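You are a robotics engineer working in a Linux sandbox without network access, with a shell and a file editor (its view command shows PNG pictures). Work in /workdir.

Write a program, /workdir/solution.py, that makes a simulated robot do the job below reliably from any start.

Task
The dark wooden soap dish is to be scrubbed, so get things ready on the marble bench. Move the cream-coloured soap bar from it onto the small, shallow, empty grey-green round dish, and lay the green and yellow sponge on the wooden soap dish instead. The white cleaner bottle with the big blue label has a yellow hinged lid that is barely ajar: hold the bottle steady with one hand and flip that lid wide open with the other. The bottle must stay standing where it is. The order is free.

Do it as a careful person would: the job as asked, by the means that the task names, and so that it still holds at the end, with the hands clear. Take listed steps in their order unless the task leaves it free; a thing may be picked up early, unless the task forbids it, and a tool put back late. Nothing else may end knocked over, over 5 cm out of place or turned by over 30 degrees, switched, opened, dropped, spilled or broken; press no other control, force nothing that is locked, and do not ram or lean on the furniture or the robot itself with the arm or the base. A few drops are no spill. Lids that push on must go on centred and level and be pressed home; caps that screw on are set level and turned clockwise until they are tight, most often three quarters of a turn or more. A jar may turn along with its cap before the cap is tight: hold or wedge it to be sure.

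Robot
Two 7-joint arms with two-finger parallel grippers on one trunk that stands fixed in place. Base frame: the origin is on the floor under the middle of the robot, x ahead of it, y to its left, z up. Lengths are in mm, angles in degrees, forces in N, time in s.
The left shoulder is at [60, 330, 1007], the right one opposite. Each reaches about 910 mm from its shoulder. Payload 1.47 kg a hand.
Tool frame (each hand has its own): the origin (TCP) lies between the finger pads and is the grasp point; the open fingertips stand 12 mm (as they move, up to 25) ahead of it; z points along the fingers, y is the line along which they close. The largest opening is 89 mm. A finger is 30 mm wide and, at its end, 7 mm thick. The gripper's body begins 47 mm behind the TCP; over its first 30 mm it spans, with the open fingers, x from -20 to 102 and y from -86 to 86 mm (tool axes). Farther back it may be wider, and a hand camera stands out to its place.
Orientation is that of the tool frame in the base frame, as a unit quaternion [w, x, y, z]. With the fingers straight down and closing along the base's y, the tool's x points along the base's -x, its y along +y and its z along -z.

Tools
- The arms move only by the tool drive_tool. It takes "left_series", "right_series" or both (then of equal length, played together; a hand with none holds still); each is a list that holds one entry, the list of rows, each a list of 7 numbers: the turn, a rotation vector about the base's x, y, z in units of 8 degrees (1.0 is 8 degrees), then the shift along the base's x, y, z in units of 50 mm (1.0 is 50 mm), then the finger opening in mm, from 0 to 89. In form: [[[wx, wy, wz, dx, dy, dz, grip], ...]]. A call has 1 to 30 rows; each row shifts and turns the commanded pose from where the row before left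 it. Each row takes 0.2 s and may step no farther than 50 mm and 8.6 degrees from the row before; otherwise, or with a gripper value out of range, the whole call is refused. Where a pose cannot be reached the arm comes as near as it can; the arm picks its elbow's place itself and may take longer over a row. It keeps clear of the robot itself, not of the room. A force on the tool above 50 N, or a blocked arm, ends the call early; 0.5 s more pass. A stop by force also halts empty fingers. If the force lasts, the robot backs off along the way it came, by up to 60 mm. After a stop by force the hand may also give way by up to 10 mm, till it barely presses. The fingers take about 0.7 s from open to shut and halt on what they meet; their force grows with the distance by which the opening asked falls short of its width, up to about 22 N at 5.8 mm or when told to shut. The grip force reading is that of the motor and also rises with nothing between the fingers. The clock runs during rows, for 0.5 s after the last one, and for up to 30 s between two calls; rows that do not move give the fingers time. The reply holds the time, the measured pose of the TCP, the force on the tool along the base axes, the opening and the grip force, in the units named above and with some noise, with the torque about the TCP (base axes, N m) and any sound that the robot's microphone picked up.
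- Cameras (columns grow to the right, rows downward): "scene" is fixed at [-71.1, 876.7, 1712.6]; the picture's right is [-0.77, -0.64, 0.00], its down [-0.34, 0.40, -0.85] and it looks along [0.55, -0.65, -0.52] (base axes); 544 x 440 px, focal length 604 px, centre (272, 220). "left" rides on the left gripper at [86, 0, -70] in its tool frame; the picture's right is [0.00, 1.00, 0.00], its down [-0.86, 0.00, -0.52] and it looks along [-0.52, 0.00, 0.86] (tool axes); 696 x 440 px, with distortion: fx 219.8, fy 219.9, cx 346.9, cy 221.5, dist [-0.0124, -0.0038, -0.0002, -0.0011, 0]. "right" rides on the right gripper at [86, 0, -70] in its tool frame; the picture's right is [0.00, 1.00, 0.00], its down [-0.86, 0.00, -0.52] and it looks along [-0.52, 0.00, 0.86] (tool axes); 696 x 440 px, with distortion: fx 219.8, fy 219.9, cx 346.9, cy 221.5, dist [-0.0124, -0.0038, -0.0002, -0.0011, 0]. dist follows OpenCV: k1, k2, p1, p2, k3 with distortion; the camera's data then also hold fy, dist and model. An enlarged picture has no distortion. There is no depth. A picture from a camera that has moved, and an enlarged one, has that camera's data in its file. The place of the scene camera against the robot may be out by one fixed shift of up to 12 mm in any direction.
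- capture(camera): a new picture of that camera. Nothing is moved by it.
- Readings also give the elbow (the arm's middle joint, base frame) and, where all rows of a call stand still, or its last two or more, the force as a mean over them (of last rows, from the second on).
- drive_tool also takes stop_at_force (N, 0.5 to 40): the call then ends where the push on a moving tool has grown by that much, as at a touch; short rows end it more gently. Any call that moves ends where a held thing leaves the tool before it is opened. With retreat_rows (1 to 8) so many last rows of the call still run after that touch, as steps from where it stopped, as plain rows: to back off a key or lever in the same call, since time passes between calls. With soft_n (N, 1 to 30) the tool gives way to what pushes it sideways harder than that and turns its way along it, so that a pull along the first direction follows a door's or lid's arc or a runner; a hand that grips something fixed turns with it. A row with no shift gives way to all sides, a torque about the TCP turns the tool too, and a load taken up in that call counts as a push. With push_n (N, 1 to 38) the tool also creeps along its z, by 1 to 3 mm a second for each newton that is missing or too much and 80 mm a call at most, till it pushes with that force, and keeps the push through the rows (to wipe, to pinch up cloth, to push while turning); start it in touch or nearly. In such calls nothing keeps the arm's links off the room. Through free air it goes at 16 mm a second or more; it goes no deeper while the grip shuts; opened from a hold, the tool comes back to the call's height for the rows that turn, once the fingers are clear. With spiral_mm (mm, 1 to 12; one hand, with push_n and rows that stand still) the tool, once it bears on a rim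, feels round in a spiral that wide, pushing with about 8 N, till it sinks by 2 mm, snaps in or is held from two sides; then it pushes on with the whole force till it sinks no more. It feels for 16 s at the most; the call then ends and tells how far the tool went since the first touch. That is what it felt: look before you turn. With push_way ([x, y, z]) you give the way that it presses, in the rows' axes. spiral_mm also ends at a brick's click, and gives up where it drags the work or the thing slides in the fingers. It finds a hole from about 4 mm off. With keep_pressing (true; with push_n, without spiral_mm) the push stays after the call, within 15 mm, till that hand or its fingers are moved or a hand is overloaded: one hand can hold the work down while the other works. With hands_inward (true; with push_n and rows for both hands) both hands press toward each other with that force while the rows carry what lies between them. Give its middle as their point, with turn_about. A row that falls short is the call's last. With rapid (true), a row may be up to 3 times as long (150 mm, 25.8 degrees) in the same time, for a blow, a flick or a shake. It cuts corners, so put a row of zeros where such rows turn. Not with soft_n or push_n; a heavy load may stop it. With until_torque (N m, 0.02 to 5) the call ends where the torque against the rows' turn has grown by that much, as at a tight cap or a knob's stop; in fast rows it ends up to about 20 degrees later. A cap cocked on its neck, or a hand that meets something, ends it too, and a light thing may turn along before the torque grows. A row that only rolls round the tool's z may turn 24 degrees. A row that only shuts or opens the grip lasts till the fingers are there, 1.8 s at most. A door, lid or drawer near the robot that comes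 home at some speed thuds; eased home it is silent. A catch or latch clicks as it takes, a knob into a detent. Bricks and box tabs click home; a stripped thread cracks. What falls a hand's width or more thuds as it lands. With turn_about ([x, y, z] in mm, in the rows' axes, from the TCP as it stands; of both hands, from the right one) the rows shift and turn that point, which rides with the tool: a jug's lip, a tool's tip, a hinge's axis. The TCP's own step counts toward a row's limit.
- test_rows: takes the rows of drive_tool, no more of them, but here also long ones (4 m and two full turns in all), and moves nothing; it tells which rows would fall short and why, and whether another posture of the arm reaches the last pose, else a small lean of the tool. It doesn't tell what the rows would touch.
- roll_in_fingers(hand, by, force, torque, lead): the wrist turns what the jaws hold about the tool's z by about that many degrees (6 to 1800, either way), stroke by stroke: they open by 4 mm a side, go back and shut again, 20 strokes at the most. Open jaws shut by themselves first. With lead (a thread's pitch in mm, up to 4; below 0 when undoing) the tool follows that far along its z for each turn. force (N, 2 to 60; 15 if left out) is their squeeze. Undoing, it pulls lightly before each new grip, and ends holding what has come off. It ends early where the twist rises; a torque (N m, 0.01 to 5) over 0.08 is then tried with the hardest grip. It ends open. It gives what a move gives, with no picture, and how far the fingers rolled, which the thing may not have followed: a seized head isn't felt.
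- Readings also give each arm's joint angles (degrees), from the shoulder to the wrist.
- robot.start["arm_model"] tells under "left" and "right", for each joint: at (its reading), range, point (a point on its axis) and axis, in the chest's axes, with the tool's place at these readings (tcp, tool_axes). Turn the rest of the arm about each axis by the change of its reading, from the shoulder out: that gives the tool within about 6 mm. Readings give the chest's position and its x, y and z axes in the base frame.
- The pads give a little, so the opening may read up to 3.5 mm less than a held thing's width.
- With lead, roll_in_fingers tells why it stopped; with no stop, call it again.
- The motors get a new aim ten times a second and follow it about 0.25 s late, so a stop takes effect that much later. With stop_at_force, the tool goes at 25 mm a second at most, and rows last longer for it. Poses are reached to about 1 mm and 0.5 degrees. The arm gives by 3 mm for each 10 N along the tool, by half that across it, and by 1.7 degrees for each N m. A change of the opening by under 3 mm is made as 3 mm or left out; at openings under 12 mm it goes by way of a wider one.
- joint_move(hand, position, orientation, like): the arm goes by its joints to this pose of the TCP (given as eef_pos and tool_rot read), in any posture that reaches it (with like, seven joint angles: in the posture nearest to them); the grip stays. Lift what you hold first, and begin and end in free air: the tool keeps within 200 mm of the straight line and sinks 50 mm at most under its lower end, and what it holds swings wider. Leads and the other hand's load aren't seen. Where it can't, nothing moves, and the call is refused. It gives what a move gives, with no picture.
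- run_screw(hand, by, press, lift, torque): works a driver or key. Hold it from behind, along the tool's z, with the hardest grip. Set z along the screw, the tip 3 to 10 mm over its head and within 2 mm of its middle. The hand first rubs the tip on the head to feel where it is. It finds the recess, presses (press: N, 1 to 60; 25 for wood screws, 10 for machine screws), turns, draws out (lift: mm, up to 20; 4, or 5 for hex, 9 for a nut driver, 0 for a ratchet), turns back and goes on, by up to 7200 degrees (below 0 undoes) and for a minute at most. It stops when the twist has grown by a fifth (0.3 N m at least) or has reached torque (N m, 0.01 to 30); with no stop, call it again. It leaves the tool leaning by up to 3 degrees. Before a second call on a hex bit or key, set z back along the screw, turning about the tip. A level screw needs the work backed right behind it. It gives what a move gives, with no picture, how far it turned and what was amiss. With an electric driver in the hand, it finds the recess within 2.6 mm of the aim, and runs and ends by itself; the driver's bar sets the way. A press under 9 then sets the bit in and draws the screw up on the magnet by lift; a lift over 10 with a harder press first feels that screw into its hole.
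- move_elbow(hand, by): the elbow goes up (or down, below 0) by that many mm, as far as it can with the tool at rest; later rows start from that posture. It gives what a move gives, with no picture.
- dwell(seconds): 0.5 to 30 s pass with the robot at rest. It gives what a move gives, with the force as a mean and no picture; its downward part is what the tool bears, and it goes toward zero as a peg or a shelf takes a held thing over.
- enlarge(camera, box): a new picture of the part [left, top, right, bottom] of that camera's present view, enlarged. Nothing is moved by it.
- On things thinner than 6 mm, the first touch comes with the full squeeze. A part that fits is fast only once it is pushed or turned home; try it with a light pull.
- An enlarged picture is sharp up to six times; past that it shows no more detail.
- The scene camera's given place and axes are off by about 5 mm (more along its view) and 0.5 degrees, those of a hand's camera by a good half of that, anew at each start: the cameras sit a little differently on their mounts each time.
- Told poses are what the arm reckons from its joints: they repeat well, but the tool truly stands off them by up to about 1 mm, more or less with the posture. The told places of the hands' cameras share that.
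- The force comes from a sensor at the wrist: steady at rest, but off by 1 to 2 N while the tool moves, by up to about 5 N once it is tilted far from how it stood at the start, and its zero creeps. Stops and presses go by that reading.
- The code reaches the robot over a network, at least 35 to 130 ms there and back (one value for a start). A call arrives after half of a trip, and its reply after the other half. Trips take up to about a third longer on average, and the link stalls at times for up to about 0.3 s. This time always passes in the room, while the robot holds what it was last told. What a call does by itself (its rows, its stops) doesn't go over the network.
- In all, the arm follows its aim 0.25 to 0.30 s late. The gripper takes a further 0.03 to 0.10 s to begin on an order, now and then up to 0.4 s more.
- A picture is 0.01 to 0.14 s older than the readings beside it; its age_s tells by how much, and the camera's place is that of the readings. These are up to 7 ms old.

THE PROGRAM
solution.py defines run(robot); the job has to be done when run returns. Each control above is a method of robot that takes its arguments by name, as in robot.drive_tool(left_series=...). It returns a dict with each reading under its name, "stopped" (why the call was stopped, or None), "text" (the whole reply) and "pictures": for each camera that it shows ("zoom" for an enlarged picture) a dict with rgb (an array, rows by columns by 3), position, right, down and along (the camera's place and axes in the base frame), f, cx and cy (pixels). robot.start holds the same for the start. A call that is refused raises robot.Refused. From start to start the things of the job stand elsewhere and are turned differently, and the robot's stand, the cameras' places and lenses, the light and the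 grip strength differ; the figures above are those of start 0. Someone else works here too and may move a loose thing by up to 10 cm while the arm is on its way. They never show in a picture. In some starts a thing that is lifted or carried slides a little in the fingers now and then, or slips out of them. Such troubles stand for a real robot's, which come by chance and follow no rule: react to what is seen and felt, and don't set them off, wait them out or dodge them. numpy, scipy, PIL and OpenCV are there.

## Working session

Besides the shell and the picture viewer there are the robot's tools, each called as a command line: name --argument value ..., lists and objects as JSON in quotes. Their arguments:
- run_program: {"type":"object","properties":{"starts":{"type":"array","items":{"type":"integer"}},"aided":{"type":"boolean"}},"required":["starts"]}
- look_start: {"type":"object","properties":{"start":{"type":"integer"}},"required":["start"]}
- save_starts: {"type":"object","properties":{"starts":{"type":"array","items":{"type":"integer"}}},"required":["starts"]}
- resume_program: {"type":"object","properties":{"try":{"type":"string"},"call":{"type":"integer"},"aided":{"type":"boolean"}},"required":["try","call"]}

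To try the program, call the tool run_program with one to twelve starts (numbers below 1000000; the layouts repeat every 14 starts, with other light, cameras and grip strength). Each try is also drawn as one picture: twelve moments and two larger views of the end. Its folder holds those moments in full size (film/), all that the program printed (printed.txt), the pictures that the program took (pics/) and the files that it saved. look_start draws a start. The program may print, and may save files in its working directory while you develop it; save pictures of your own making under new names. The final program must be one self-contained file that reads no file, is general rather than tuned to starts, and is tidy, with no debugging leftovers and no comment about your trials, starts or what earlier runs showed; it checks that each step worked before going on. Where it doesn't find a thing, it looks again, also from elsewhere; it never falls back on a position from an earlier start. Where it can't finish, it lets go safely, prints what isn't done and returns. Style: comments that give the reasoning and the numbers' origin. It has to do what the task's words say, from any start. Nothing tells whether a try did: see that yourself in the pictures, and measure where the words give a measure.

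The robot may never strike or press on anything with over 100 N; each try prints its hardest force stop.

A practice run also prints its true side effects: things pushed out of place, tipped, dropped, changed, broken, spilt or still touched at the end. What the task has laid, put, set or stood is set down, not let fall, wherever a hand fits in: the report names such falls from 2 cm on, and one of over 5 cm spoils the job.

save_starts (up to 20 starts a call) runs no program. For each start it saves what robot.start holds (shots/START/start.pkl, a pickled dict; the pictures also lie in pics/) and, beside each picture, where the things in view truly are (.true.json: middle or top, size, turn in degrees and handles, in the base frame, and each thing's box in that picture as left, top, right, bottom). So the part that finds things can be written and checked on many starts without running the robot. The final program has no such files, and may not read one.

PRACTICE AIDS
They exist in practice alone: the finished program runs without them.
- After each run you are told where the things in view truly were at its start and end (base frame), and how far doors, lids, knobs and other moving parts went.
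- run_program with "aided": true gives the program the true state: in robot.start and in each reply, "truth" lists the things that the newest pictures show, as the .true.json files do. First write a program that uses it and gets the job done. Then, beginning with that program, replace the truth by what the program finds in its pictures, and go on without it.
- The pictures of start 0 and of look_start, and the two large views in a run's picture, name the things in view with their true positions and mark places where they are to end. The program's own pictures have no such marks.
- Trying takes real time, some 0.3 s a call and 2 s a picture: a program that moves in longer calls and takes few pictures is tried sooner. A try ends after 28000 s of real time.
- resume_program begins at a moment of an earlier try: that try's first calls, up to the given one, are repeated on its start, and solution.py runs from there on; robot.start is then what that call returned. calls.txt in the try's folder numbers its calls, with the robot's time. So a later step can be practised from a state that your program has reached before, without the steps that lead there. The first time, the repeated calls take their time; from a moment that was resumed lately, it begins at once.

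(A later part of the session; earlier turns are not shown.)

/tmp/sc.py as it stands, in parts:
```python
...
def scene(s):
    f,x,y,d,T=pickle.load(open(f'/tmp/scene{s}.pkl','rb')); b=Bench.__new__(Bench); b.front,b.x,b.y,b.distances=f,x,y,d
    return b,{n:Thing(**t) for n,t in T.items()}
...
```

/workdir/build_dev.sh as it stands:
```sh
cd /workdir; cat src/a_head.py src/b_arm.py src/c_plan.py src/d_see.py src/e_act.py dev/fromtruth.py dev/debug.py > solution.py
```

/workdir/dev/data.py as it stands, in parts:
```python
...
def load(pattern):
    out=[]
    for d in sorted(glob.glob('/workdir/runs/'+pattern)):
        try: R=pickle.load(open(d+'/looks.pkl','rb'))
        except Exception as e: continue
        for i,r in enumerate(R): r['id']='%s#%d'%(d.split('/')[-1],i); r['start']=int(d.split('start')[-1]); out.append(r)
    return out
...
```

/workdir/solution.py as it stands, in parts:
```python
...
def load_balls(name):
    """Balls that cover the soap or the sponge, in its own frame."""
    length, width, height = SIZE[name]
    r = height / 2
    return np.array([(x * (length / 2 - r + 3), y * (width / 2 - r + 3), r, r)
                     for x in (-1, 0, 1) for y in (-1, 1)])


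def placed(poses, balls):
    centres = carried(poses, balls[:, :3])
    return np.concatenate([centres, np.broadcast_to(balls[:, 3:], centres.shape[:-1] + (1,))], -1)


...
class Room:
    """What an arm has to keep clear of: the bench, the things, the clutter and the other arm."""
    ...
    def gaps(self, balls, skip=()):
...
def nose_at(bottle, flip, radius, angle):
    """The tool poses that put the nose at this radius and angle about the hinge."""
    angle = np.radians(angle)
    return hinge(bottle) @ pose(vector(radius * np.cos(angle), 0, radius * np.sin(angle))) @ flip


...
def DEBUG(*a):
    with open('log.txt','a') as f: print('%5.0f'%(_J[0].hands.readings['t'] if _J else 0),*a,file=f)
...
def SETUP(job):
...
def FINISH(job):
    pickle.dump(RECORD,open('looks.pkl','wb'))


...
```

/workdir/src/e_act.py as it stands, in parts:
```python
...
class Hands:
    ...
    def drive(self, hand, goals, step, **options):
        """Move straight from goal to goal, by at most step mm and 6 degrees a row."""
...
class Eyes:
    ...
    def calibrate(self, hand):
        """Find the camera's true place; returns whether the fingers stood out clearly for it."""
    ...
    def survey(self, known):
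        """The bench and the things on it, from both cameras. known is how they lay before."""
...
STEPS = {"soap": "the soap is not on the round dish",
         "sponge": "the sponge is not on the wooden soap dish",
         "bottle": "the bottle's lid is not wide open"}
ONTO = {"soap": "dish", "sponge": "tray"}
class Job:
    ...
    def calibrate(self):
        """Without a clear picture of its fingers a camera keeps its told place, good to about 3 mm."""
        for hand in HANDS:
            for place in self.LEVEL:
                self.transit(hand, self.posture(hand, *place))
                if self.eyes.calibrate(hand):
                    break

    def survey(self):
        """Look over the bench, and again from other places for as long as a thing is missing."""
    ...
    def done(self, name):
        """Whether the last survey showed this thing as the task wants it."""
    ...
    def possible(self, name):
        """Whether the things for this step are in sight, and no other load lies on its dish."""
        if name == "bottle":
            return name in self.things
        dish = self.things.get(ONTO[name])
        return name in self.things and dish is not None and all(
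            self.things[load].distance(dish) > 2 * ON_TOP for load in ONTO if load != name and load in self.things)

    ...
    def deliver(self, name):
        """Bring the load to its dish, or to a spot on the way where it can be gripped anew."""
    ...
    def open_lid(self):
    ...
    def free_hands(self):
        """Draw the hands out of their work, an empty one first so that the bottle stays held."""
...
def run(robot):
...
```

```bash
cd /workdir && cat src/e_act.py; cat dev/fromtruth.py dev/debug.py dev/lg.sh dev/drops.py dev/resume.py
```

```text
# ---------------------------------------------------------------- working the robot

class Hands:
    """The two arms with their newest readings."""

    def __init__(self, robot):
        self.robot, self.readings = robot, dict(robot.start)
        self.arms = {hand: Arm(robot.start, hand) for hand in HANDS}
        self.asked = {hand: OPEN for hand in HANDS}

    def call(self, control, **arguments):
        reply = getattr(self.robot, control)(**arguments)
        self.readings.update(reply)
        return reply

    def tool(self, hand):
        w, x, y, z = self.readings[hand + "_tool_rot"]
        return pose(self.readings[hand + "_eef_pos"], Rotation.from_quat([x, y, z, w]).as_matrix())

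    def joints(self, hand):
        return np.array(self.readings[hand + "_joint angles"])

    def width(self, hand):
        return self.readings[hand + "_gripper_width"]

    def holds(self, hand):
        """Empty fingers that are not shut read no force; even the sponge resists with over 5 N."""
        return self.readings[hand + "_grasp_force"] > 2.5

    def balls(self, hand):
        return np.concatenate(self.arms[hand].balls(self.joints(hand), min(self.width(hand), OPEN)))

    def play(self, hand, rows, **options):
        """Run the rows, 30 to a call; returns why they were stopped, or None."""
        for first in range(0, len(rows), 30):
            series = {hand + "_series": [np.array(rows[first:first + 30], float).tolist()]}
            stopped = self.call("drive_tool", **series, **options)["stopped"]
            if stopped:
                DEBUG("stopped", hand, stopped)
                return stopped
        return None

    def drive(self, hand, goals, step, **options):
        """Move straight from goal to goal, by at most step mm and 6 degrees a row."""
        rows, at = [], self.tool(hand)
        for goal in goals:
            shift = goal[:3, 3] - at[:3, 3]
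            turn = Rotation.from_matrix(goal[:3, :3] @ at[:3, :3].T).as_rotvec(degrees=True)
            count = int(max(np.linalg.norm(shift) / step, np.linalg.norm(turn) / 6)) + 1
            rows += count * [[*turn / count / 8, *shift / count / 50, self.asked[hand]]]
            at = goal
        # The arm follows 0.3 s late; a still row lets it arrive before it is read.
        return self.play(hand, rows + [[0] * 6 + [self.asked[hand]]], **options)

    def reach(self, hand, goals, step, **options):
        """Drive to where nothing should be in the way, and make sure that the hand got there."""
        stopped = self.drive(hand, goals, step, **options)
        miss = np.linalg.norm(self.tool(hand)[:3, 3] - goals[-1][:3, 3])
        if stopped or miss > 10:     # an arm that bore on something springs back by up to 5 mm
            raise Retry(f"the {hand} hand ended {miss:.0f} mm short ({stopped or 'out of reach'})")

    def grip(self, hand, *openings):
        self.asked[hand] = openings[-1]
        self.play(hand, [[0] * 6 + [opening] for opening in (*openings, openings[-1])])

    def swing(self, hand, postures):
        """Go through the postures by the joints; returns whether the arm kept to them.

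        Short pieces leave joint_move no reason to choose a way or a posture of its own.
        """
        for start, end in zip(postures, postures[1:]):
            for q in np.linspace(start, end, int(np.abs(end - start).max() / 40) + 2)[1:]:
                tool = self.arms[hand].chain(q)[0]
                x, y, z, w = Rotation.from_matrix(tool[:3, :3]).as_quat().tolist()
                try:
                    reply = self.call("joint_move", hand=hand, position=tool[:3, 3].tolist(),
                                      orientation=[w, x, y, z], like=q.tolist())
                except self.robot.Refused:
                    DEBUG("refused", q)
                    return False
                if reply["stopped"]:
                    raise Retry(f"the {hand} arm was stopped on its way ({reply['stopped']})")
                if np.abs(self.joints(hand) - q).max() > 20:
                    DEBUG("strayed", q, self.joints(hand))
                    return False
        return True


class Eyes:
    """The cameras on the two hands. They are nearer and truer than the scene camera."""

    def __init__(self, hands):
        self.hands = hands
        self.shift = {hand: np.zeros(3) for hand in HANDS}
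        self.clearness = {hand: 0.6 for hand in HANDS}   # with less, the told place is the better one

    def calibrate(self, hand):
        """Find the camera's true place; returns whether the fingers stood out clearly for it."""
        picture = self.hands.call("capture", camera=hand)["pictures"][hand]
        shift, clearness = camera_shift(View(picture, np.zeros(3)), self.hands.width(hand))
        DEBUG("calibrate", hand, shift, round(clearness, 2))
        if clearness > self.clearness[hand]:
            self.shift[hand], self.clearness[hand] = shift, clearness
        return clearness > 0.8

    def view(self, hand, centre=None, radius=None):
        """A new view, enlarged round a centre that looks small, with the arms blanked out."""
        box, depth = None, np.inf
        if centre is not None:
            lens = self.hands.robot.start["pictures"][hand]
            *across, depth = carried(np.linalg.inv(self.hands.tool(hand) @ MOUNT), [centre])[0]
            scale = lens["f"] / max(depth, 1)
            pixel, size = np.multiply(across, scale) + [lens["cx"], lens["cy"]], lens["rgb"].shape[1::-1]
            if radius * scale < 170 and (pixel > 0).all() and (pixel < size).all():
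                box = np.clip([pixel - radius * scale, pixel + radius * scale], 0, size).astype(int).ravel().tolist()
        if box:
            picture = self.hands.call("enlarge", camera=hand, box=box)["pictures"]["zoom"]
        else:
            picture = self.hands.call("capture", camera=hand)["pictures"][hand]
        view = View(picture, self.shift[hand])
        balls = np.concatenate([self.hands.balls(each) for each in HANDS])
        depths = view.depth(balls[:, :3])
        return view.without(balls=balls[(depths > balls[:, 3] + 10) & (depths < depth)])

    def survey(self, known):
        """The bench and the things on it, from both cameras. known is how they lay before."""
        bench = Bench([self.view(hand) for hand in HANDS])
        yellow = [np.float32(view.tints[..., 2] > 0.6) for view in bench.views]
        x, y, _ = next(bench.patches(yellow, BENCH_Z + HINGE_HEIGHT, 24))
        bottle = fit_bottle([self.view(hand, (x, y, BENCH_Z + 130), 130) for hand in HANDS],
                            Thing("bottle", x, y, BENCH_Z, 0.0))
        things = {"bottle": bottle} if bottle else {}
        for name in ("sponge", "soap", "dish", "tray"):      # those that may hide others come first
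            heights = [BENCH_Z] if name in SEAT else [BENCH_Z + 3, BENCH_Z + SEAT["dish"]]
            thing = find_flat(bench, name, heights, things.values()) or covered(name, things, known)
            if thing:
                things[name] = thing
        for name in things.keys() & SQUEEZE.keys():
            # What a load lies on tells its height better than the pictures do.
            views = [view.without(hiding(things, name)) for view in bench.views]
            things[name] = fit_flat(views, replace(things[name], z=resting_height(things, name)), 12)[0]
        bench.map_clutter(things.values())
        return bench, things

    def measure(self, things, name, cameras):
        """The thing's place anew, how well it fits there (0 to 1), and how much of it is in sight."""
        known = things[name]
        if name == "bottle":
            cap = CapFit([self.view(hand, hinge(known)[:3, 3], 100) for hand in cameras], known)
            bottle = cap.refine(known, (8, 4, 2, 1, 0.4), lid=3)
            return bottle, cap.overlap(bottle), 1.0
        views = [self.view(hand, known.pose[:3, 3], 100).without(hiding(things, name)) for hand in cameras]
        return fit_flat(views, known, 0 if name in SEAT else 48)


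def hiding(things, name):
    """The other things that stand high enough to hide part of this one."""
    return [thing for thing in things.values() if thing.name != name and thing.name not in SEAT]


def covered(name, things, known):
    """A dish that is nowhere in sight is under a load: the one that is, or was, at its last place."""
    if name not in known:
        # As the task says, the soap is on the tray to begin with.
        first = name == "tray" and "soap" in things
        return replace(things["soap"], name=name, z=BENCH_Z) if first else None
    dish, loads = known[name], [load for load in SQUEEZE if name in SEAT and load in things]
    if any(things[load].distance(dish) < ON_TOP for load in loads):
        return dish
    for load in loads:
        if load in known and known[load].distance(dish) < ON_TOP:    # they were moved together
            return replace(things[load], name=name, z=BENCH_Z)
    return dish if any(things[load].distance(dish) < 2 * ON_TOP for load in loads) else None


def resting_height(things, name):
    """A load lies on a dish, on the bench, or aslant with one end on a rim."""
    load = replace(things[name], z=BENCH_Z - 10)     # its balls' middles are then level with the rims
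    for dish in things.keys() & SEAT.keys():
        if things[dish].distance(load) < ON_TOP:
            return BENCH_Z + SEAT[dish]
    for dish in things.keys() & SEAT.keys():
        if box_gap(placed(load.pose, load_balls(name)), things[dish].pose, *boxes(things[dish])[0][1:]) < -8:
            return BENCH_Z + 0.6 * SIZE[dish][2]
    return BENCH_Z


# ---------------------------------------------------------------- the job

# The soap has to make room for the sponge, and an open lid would be in the way of the hands.
STEPS = {"soap": "the soap is not on the round dish",
         "sponge": "the sponge is not on the wooden soap dish",
         "bottle": "the bottle's lid is not wide open"}
ONTO = {"soap": "dish", "sponge": "tray"}


class Job:
    # Poses (position, azimuth, pitch) of the left hand, mirrored for the right. All are well
    # above the bottle. A nearly level hand has the marble behind its fingers.
    LEVEL = (((560, 240, 1195), -10, 13), ((570, 330, 1195), 0, 10), ((560, 420, 1195), 10, 14))
    LOOKOUTS = (((470, 200, 1220), 0, 50), ((540, 340, 1260), 0, 55), ((500, 130, 1300), 0, 50))
    PARKED = ((480, 440, 1230), -10, 45)

    def __init__(self, robot):
        self.hands = Hands(robot)
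        self.arms, self.eyes = self.hands.arms, Eyes(self.hands)
        self.bench, self.things, self.last_seen = None, {}, {}

    def posture(self, hand, position, azimuth, pitch):
        """The posture with the least twist in the arm for one of the poses above."""
        goal = pose(np.multiply(position, [1, SIDE[hand], 1]), aim(azimuth * SIDE[hand], pitch))
        q = self.arms[hand].postures(goal[None])[1]
        return q[np.abs(q[:, [2, 4, 6]]).sum(1).argmin()]

    def transit(self, hand, posture):
        for attempt in range(6):
            start = self.hands.joints(hand)
            if np.abs(start - posture).max() < 5:
                return
            room = Room(self.last_seen | self.things, self.bench, self.hands.balls(OTHER[hand]))
            way = plan_transit(room, self.arms[hand], start, posture, OPEN, attempt)
            if way is None or attempt: DEBUG("transit", hand, attempt, way)
            if way is not None and self.hands.swing(hand, way):
                return
        raise Retry(f"there is no clear way for the {hand} arm")

    def park(self, hand):
        self.transit(hand, self.posture(hand, *self.PARKED))

    def calibrate(self):
        """Without a clear picture of its fingers a camera keeps its told place, good to about 3 mm."""
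        for hand in HANDS:
            for place in self.LEVEL:
                self.transit(hand, self.posture(hand, *place))
                if self.eyes.calibrate(hand):
                    break

    def survey(self):
        """Look over the bench, and again from other places for as long as a thing is missing."""
        self.last_seen |= self.things
        views = []
        for place in self.LOOKOUTS:
            for hand in HANDS:
                self.transit(hand, self.posture(hand, *place))
            views.append(self.eyes.survey(self.last_seen))
            self.bench, self.things = max(views, key=lambda seen: len(seen[1]))
            DEBUG("survey", self.bench.front, ERRORS(self, self.things.values()))
            if len(self.things) == len(SIZE):
                return

    def done(self, name):
        """Whether the last survey showed this thing as the task wants it."""
        thing = self.things.get(name)
        if name == "bottle":
            return thing is not None and thing.lid > LID_STOP - 20   # the fit reads up to 10 low
        dish = self.things.get(ONTO[name])
        if thing is None or dish is None:
            return False
        # Two measurements of 4 mm each lie between a load that is seated and what is seen of it.
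        return thing.distance(dish) < 12 and (name == "soap" or abs(wrap(thing.yaw - dish.yaw, 180)) < 15)

    def possible(self, name):
        """Whether the things for this step are in sight, and no other load lies on its dish."""
        if name == "bottle":
            return name in self.things
        dish = self.things.get(ONTO[name])
        return name in self.things and dish is not None and all(
            self.things[load].distance(dish) > 2 * ON_TOP for load in ONTO if load != name and load in self.things)

    def check(self, name, *cameras):
        """Measure the thing anew; a plan made for it holds only if it has stayed where it was."""
        known = self.things[name]
        seen, fit, sight = self.eyes.measure(self.things, name, cameras)
        DEBUG("  check", cameras, ERRORS(self, [seen]), round(fit, 2), round(sight, 2), "moved", round(seen.distance(known), 1))
        if fit < 0.45 or sight < 0.3:
            raise Retry(f"the {name} is not to be seen where it was")
        self.things[name] = seen
        if seen.distance(known) > 15 or abs(seen.yaw - known.yaw) > 15:
            raise Retry(f"the {name} has been moved")
        return seen

    def deliver(self, name):
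        """Bring the load to its dish, or to a spot on the way where it can be gripped anew."""
        dish = self.things[ONTO[name]]
        seat = Thing(name, dish.x, dish.y, dish.z + SEAT[dish.name], dish.yaw if dish.name == "tray" else np.nan)
        rooms = {OTHER[hand]: Room(self.things, self.bench, np.concatenate(arm.balls(self.posture(hand, *self.PARKED), OPEN)))
                 for hand, arm in self.arms.items()}
        plan = plan_delivery(rooms, self.arms, self.things[name], seat)
        if plan is None:
            raise Retry(f"there is no clear way for the {name}")
        hand = plan.hand
        DEBUG("plan", name, hand, round(plan.cost, 1), plan.goal, desc(self.things[name].pose @ plan.grasp), "y", plan.grasp[:3, 1].round(2).tolist(), round(plan.grasp[2, 3]), plan.way[:, :3, 3].round().tolist())
        self.park(OTHER[hand])
        self.transit(hand, plan.posture)
        for back in (45, 0):         # with a fresh look before each stretch
            self.hands.reach(hand, [backed(self.check(name, hand).pose @ plan.grasp, back)], 25, stop_at_force=6)
        self.hands.grip(hand, SIZE[name][1] + 6, SQUEEZE[name])
        DEBUG("gripped", self.hands.width(hand), self.hands.readings[hand + "_grasp_force"])
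        if not self.hands.holds(hand):
            raise Retry(f"the fingers missed the {name}")
        self.carry(plan, dish if plan.goal.distance(seat) < 1 else None)

    def carry(self, plan, dish):
        """Take the gripped load to the plan's goal; if that fails, put it back where it was."""
        hand, name, hands = plan.hand, plan.goal.name, self.hands
        origin, passed = self.things[name], []
        lifted = raised(hands.tool(hand), plan.way[0, 2, 3] - hands.tool(hand)[2, 3])
        try:
            for stage, goal in enumerate([lifted, *plan.way[1:]]):
                hands.reach(hand, [goal], 20 if stage else 8)
                passed.append(goal)
                carried_pose = hands.tool(hand) @ np.linalg.inv(plan.grasp)
                self.things[name] = Thing(name, *carried_pose[:3, 3], np.degrees(np.arctan2(*carried_pose[1::-1, 0])))
                DEBUG("   carry", stage, hands.width(hand), hands.readings[hand + "_grasp_force"], hands.readings[hand + "_force"])
                if not hands.holds(hand):
                    raise Retry(f"the {name} slipped out")
                if dish and stage >= 2:
                    self.check_dish(dish)
        except Retry:
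            if hands.holds(hand):
                hands.drive(hand, passed[::-1], 20)
                self.set_down(hand, origin, plan.grasp)
            raise
        self.set_down(hand, plan.goal, plan.grasp)

    def check_dish(self, dish):
        """The load hides most of the dish, but a quarter of its rim tells whether it is still there."""
        seen, fit, sight = self.eyes.measure(self.things, dish.name, HANDS)
        DEBUG("  dish", ERRORS(self, [seen]), round(fit, 2), round(sight, 2), "moved", round(seen.distance(dish), 1))
        if sight > 0.25 and fit < 0.48:      # a rim scores 0.6 or more, bare marble about 0.3
            raise Retry(f"the {dish.name} has been moved")

    def set_down(self, hand, goal, grasp):
        """Lower the load till it bears, down to the bench if need be, let go and draw back."""
        hands = self.hands
        lowest = raised(hands.tool(hand), BENCH_Z + grasp[2, 3] - 3 - hands.tool(hand)[2, 3])
        stopped = hands.drive(hand, [lowest], 2, stop_at_force=3)
        DEBUG("down", stopped, (hands.tool(hand) - goal.pose @ grasp)[:3, 3], hands.readings[hand + "_force"], hands.width(hand))
        hands.grip(hand, OPEN)
        self.things[goal.name] = goal
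        hands.reach(hand, [backed(hands.tool(hand), 80)], 15)

    def open_lid(self):
        plans = plan_flip(Room(self.things, self.bench), self.arms, self.things["bottle"])
        if plans is None:
            raise Retry("there is no clear way to the bottle for both hands")
        hold, flip = plans
        DEBUG("hold", hold.hand, round(hold.cost, 1), desc(hold.grasp), hold.grasp[:3, 3], "flip", desc(flip.grasp))
        self.park(flip.hand)
        self.hold_bottle(hold)
        self.flip_lid(flip)
        self.park(flip.hand)
        self.hands.grip(hold.hand, min(self.hands.width(hold.hand) + 8, OPEN), OPEN)
        self.hands.reach(hold.hand, [backed(self.hands.tool(hold.hand), HOLD_STAND_OFF)], 15)

    def hold_bottle(self, plan):
        hand, hands = plan.hand, self.hands
        self.transit(hand, plan.posture)
        for back in (55, 0):         # this hand tells left from right, the parked one the distance
            hands.reach(hand, [backed(self.check("bottle", *HANDS).pose @ plan.grasp, back)], 25, stop_at_force=6)
        # The fingers pause just short of the bottle, so as to meet it slowly.
        across = SIZE["bottle"][int(abs(plan.grasp[1, 1]) > 0.7)]
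        hands.grip(hand, min(across + 8, OPEN), across + 3, across - 8)
        DEBUG("held", hands.width(hand), hands.readings[hand + "_grasp_force"], hands.readings[hand + "_force"])
        if abs(hands.width(hand) - across) > 5:
            raise Retry("the fingers did not close squarely on the bottle")

    def flip_lid(self, plan):
        """Slide a finger into the gap and take the lid round its hinge to the stop."""
        hand, hands = plan.hand, self.hands
        self.transit(hand, plan.posture)
        bottle = self.check("bottle", hand)
        # Along their closing line the holding fingers know the bottle's middle to a millimetre.
        holder = hands.tool(OTHER[hand])
        line = holder[:2, 1]
        x, y = [bottle.x, bottle.y] + line * (line @ (holder[:2, 3] - [bottle.x, bottle.y]))
        bottle = replace(bottle, x=x, y=y)
        DEBUG("  felt", ERRORS(self, [bottle]))
        hands.reach(hand, [nose_at(bottle, plan.grasp, 58, 9)], 15)
        sweep = [(34, 16)] + [(31, angle) for angle in range(30, 121, 10)]
        hands.reach(hand, [nose_at(bottle, plan.grasp, *place) for place in sweep], 3, stop_at_force=8)
        # The lid runs about 7 degrees ahead of the nose, and a light touch tells its stop.
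        stopped = hands.drive(hand, [nose_at(bottle, plan.grasp, 31, angle) for angle in (130, 137, 144)], 2, stop_at_force=4)
        DEBUG("flipped", stopped, hands.readings[hand + "_force"])
        self.things["bottle"] = replace(bottle, lid=LID_STOP)
        away = raised(hands.tool(hand), 45)
        hands.reach(hand, [away, backed(away, 70)], 15)

    def free_hands(self):
        """Draw the hands out of their work, an empty one first so that the bottle stays held."""
        for hand in sorted(HANDS, key=self.hands.holds):
            if self.hands.asked[hand] < OPEN:
                self.hands.grip(hand, OPEN)
            if self.hands.tool(hand)[2, 3] < BENCH_Z + 300:
                self.hands.drive(hand, [backed(self.hands.tool(hand), 70)], 15, stop_at_force=10)


def run(robot):
    job = Job(robot)
    SETUP(job)
    tries = dict.fromkeys(STEPS, 7)  # a step takes one, or up to three if its load changes hands
    for attempt in range(25):
        try:
            if attempt == 0:
                job.calibrate()
            job.survey()
            step = next((name for name in STEPS if tries[name] and job.possible(name) and not job.done(name)), None)
            if step is None:
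                break
            tries[step] -= 1
            job.open_lid() if step == "bottle" else job.deliver(step)
        except (Retry, robot.Refused) as trouble:
            print("Looking again:", trouble)
            DEBUG("RETRY", trouble)
            job.free_hands()
    undone = [text for name, text in STEPS.items() if not job.done(name)]
    print("Not done: " + "; ".join(undone) if undone else "Done: soap and sponge are in place and the lid is open.")
    FINISH(job)
def from_truth(T):
    out={}
    for n,t in T.items():
        k={'soap bar':'soap','trinket dish':'dish','soap dish':'tray','cream cleaner':'bottle','sponge':'sponge'}.get(n)
        if not k: continue
        x,y,z=t['centre']
        if k=='sponge':
            c=np.array(t['corners'])[:,:2];e=[c[1]-c[0],c[2]-c[1]];e=max(e,key=np.linalg.norm)
            out[k]=Thing(k,x,y,z-16,np.degrees(np.arctan2(e[1],e[0])))
        else:
            out[k]=Thing(k,x,y,t['foot_top_z'][0],t['yaw']-90)
    if 'bottle' in out and 'cream cleaner flip lid' in T: out['bottle'].lid=T['cream cleaner flip lid']['now']
    return out
import pickle,time
np.set_printoptions(precision=1,suppress=True,linewidth=250)
Thing.__repr__=lambda t:'%s(%.0f %.0f %.0f y%.0f%s)'%(t.name,t.x,t.y,t.z,t.yaw,' lid%.0f'%t.lid if t.name=='bottle' else '')
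_J=[]; RECORD=[]; _T={}
def DEBUG(*a):
    with open('log.txt','a') as f: print('%5.0f'%(_J[0].hands.readings['t'] if _J else 0),*a,file=f)
def desc(P):
    z=P[:3,2]; return 'az %.0f pitch %.0f cam %s'%(np.degrees(np.arctan2(z[1],z[0])),np.degrees(np.arcsin(-z[2])),P[:3,0].round(1))
def SETUP(job):
    _J.append(job); call=job.hands.call
    def wrapped(control,**k):
        r=call(control,**k)
        if control in('capture','enlarge'):
            for t in r.get('truth',[]):
                n=t['name']
                if n in _T and n in('soap dish','trinket dish','cream cleaner') and np.linalg.norm(np.subtract(t['centre'],_T[n]['centre']))>4: DEBUG('  !! moved',n,_T[n]['centre'],t['centre'])
                _T[n]=t
            RECORD.append(dict(hand=k['camera'],fn=[f.f_code.co_name for f in (sys._getframe(1),sys._getframe(2),sys._getframe(3),sys._getframe(4),sys._getframe(5))],pic=list(r['pictures'].values())[0],T=dict(_T),things={n:vars(t).copy() for n,t in job.things.items()},shift=job.eyes.shift[k['camera']],S={k:v for k,v in job.hands.readings.items() if k not in('pictures','truth','text')}))
        return r
    job.hands.call=wrapped
import sys
def ERRORS(job,things):
    T=from_truth(_T); out=[]
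    for t in things:
        s=repr(t)
        if t.name in T:
            u=T[t.name]; s+='[%.1f %.1f %.0f y%.0f%s]'%(t.x-u.x,t.y-u.y,t.z-u.z,0 if t.name=='dish' else wrap(t.yaw-u.yaw,360 if t.name=='bottle' else 180),' lid%.0f'%u.lid if t.name=='bottle' else '')
        out.append(s)
    return ' '.join(out)
def FINISH(job):
    pickle.dump(RECORD,open('looks.pkl','wb'))

grep -v "cand\|   bottle" runs/$1/log.txt | sed 's/: the force on the tool changed.*tool got//; s/ cam \[[^]]*\]//' | cut -c1-${2:-260}

_carry=Job.carry; _dropped=set()
def _dropcarry(self,plan,dish):
    name=plan.goal.name
    if name in _dropped or dish is None: return _carry(self,plan,dish)
    _dropped.add(name); hands=self.hands; hand=plan.hand
    rng=np.random.default_rng(int(abs(self.eyes.shift['right']*1000).sum())+len(name))
    u=rng.uniform(0.1,1)*3; k=int(u)
    lifted=raised(hands.tool(hand),plan.way[0,2,3]-hands.tool(hand)[2,3])
    way=[lifted,*plan.way[1:]]
    hands.reach(hand,way[:k+1]+[between(way[k],way[k+1],20)[int((u-k)*20)]],20)
    hands.grip(hand,OPEN); DEBUG('DROPPED',name,round(u/3,2),hands.tool(hand)[:3,3])
    raise Retry('test drop')
Job.carry=_dropcarry
STEPS.pop('bottle')

_BASE={'arm_model': {'left': {'at': [44.41, -15.72, -0.46, 85.21, -0.12, 110.49, -136.1], 'range': [[-175.0, 175.0], [-116.0, 118.0], [-175.0, 175.0], [-3.0, 181.0], [-175.0, 175.0], [-95.0, 178.0], [-175.0, 175.0]], 'point': [[60.0, 330.0, 0.0], [60.0, 330.0, 0.0], [3.3, 385.5, 282.0], [39.7, 350.5, 296.3], [251.3, 146.9, 488.8], [251.3, 146.9, 488.8], [306.1, 94.2, 391.8]], 'axis': [[0.0, 0.0, -1.0], [0.6998, 0.7144, 0.0], [0.1935, -0.1896, -0.9626], [0.6943, 0.7197, -0.0022], [-0.6747, 0.6497, -0.3503], [0.6937, 0.7202, -0.0002], [0.0, 0.0003, 1.0]], 'slides': [False, False, False, False, False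, False, False], 'tcp': [306.1, 94.1, 242.0], 'tool_axes': [[-1.0, 0.0005, 0.0], [0.0005, 1.0, -0.0003], [0.0, -0.0003, -1.0]]}, 'right': {'at': [38.07, -12.17, 2.93, 71.62, 0.66, 120.56, -138.74], 'range': [[-175.0, 175.0], [-116.0, 118.0], [-175.0, 175.0], [-3.0, 181.0], [-175.0, 175.0], [-95.0, 178.0], [-175.0, 175.0]], 'point': [[60.0, -330.0, 0.0], [60.0, -330.0, 0.0], [11.4, -368.1, 286.4], [50.1, -334.4, 297.5], [241.5, -164.9, 538.2], [241.5, -164.9, 538.2], [298.7, -114.9, 441.2]], 'axis': [[0.0, 0.0, 1.0], [-0.6166, 0.7873, 0.0], [-0.1659, -0.1299, 0.9775], [-0.6551, 0.7555, -0.0108], [0.6472, 0.5685, 0.508], [-0.6595, 0.7517, -0.0009], [0.0002, -0.001, -1.0]], 'slides': [False, False, False, False, False, False, False], 'tcp': [298.7, -115.0, 291.4], 'tool_axes': [[-1.0, -0.0001, -0.0002], [-0.0001, 1.0, -0.001], [0.0002, -0.001, -1.0]]}}, 'chest position': [-0.2, 0.0, 1007.0], 'chest axes': [[1.0, 0.0, 0.0], [0.0, 1.0, 0.0], [0.0, 0.0, 1.0]], 'pictures': {'left': {'f': 219.8, 'cx': 346.9, 'cy': 221.5}, 'right': {'f': 219.8, 'cx': 346.9, 'cy': 221.5}}}
_run=run
def run(robot):
    print([k for k in robot.start if not k.startswith(('left','right'))], list(robot.start.get('pictures',{})))
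    for k,v in _BASE.items():
        if not robot.start.get(k) or k=='pictures': robot.start[k]=v
    for h in HANDS:
        p=robot.capture(camera=h)['pictures'][h]; robot.start['pictures'][h]=p
    _run(robot)
```

```bash
cd /workdir && cp -r src dev/src_before_polish && python - <<'EOF'
import re
p='src/e_act.py'; s=open(p).read()
s=s.replace('''        stopped = hands.drive(hand, [lowest], 2, stop_at_force=3)
        DEBUG("down", stopped, (hands''','''        hands.drive(hand, [lowest], 2, stop_at_force=3)
        DEBUG("down", (hands''')
s=s.replace('''        stopped = hands.drive(hand, [nose_at(bottle, plan.grasp, 31, angle) for angle in (130, 137, 144)], 2, stop_at_force=4)
        DEBUG("flipped", stopped, hands''','''        hands.drive(hand, [nose_at(bottle, plan.grasp, 31, angle) for angle in (130, 137, 144)], 2, stop_at_force=4)
        DEBUG("flipped", hands''')
old=s[s.index('def run(robot):'):]
new='''def run(robot):
    """Look, do the first step that is still open, and look again: only a look counts a step as done."""
    job, undone = Job(robot), list(STEPS)
    SETUP(job)
    tries = dict.fromkeys(STEPS, 7)  # a step takes one, or up to three if its load changes hands
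    for attempt in range(25):
        try:
            if attempt == 0:
                job.calibrate()
            job.survey()
            undone = [name for name in STEPS if not job.done(name)]
            step = next((name for name in undone if tries[name] and job.possible(name)), None)
            if step is None:
                break
            tries[step] -= 1
            if step == "bottle":
                job.open_lid()
            else:
                job.deliver(step)
        except (Retry, robot.Refused) as trouble:
            print("Looking again:", trouble)
            DEBUG("RETRY", trouble)
            job.free_hands()
    if undone:
        print("Not done:", "; ".join(STEPS[name] for name in undone))
    else:
        print("Done: the soap and the sponge are in place and the lid is wide open.")
    FINISH(job)
'''
s=s.replace(old,new)
open(p,'w').write(s)
EOF
cat > dev/fakemove.py <<'EOF'

_deliver=Job.deliver; _faked=set()
def _fakedeliver(self,name):
    if name not in _faked:
        _faked.add(name)
        rng=np.random.default_rng(int(abs(self.eyes.shift['right']*1000).sum())+len(name))
        d=self.things[ONTO[name]]
        for _ in range(200):
            r=rng.uniform(14,100) if rng.random()<0.5 else rng.uniform(14,40); a=rng.uniform(0,2*np.pi)
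            f=replace(d,x=d.x+r*np.cos(a),y=d.y+r*np.sin(a))
            balls=placed(f.pose,load_balls(name))
            gap=min(g for _,g in Room(self.things,self.bench).gaps(balls,(d.name,'bench')))
            if gap>20 and f.x>self.bench.front+50: break
        DEBUG('FAKED',d,'->',f,round(r)); self.things[d.name]=f
    return _deliver(self,name)
Job.deliver=_fakedeliver
STEPS.pop('bottle')
EOF
sh build_dev.sh && cat dev/fakemove.py >> solution.py && python -c "import ast;ast.parse(open('solution.py').read())"; python - <<'EOF'
import json,glob
zs=set()
for f in glob.glob('/workdir/shots/*/pics/*scene.true.json')+glob.glob('/workdir/shots/*/*scene.true.json'):
    d=json.load(open(f))
    L=d if isinstance(d,list) else d.get('things',d.get('truth',[]))
    for t in L:
        if t['name'] in('cream cleaner','trinket dish','soap dish'): zs.add((t['name'],round(t['foot_top_z'][0])))
print(zs)
EOF
```

```text
{('trinket dish', 840), ('cream cleaner', 840), ('soap dish', 840)}
```

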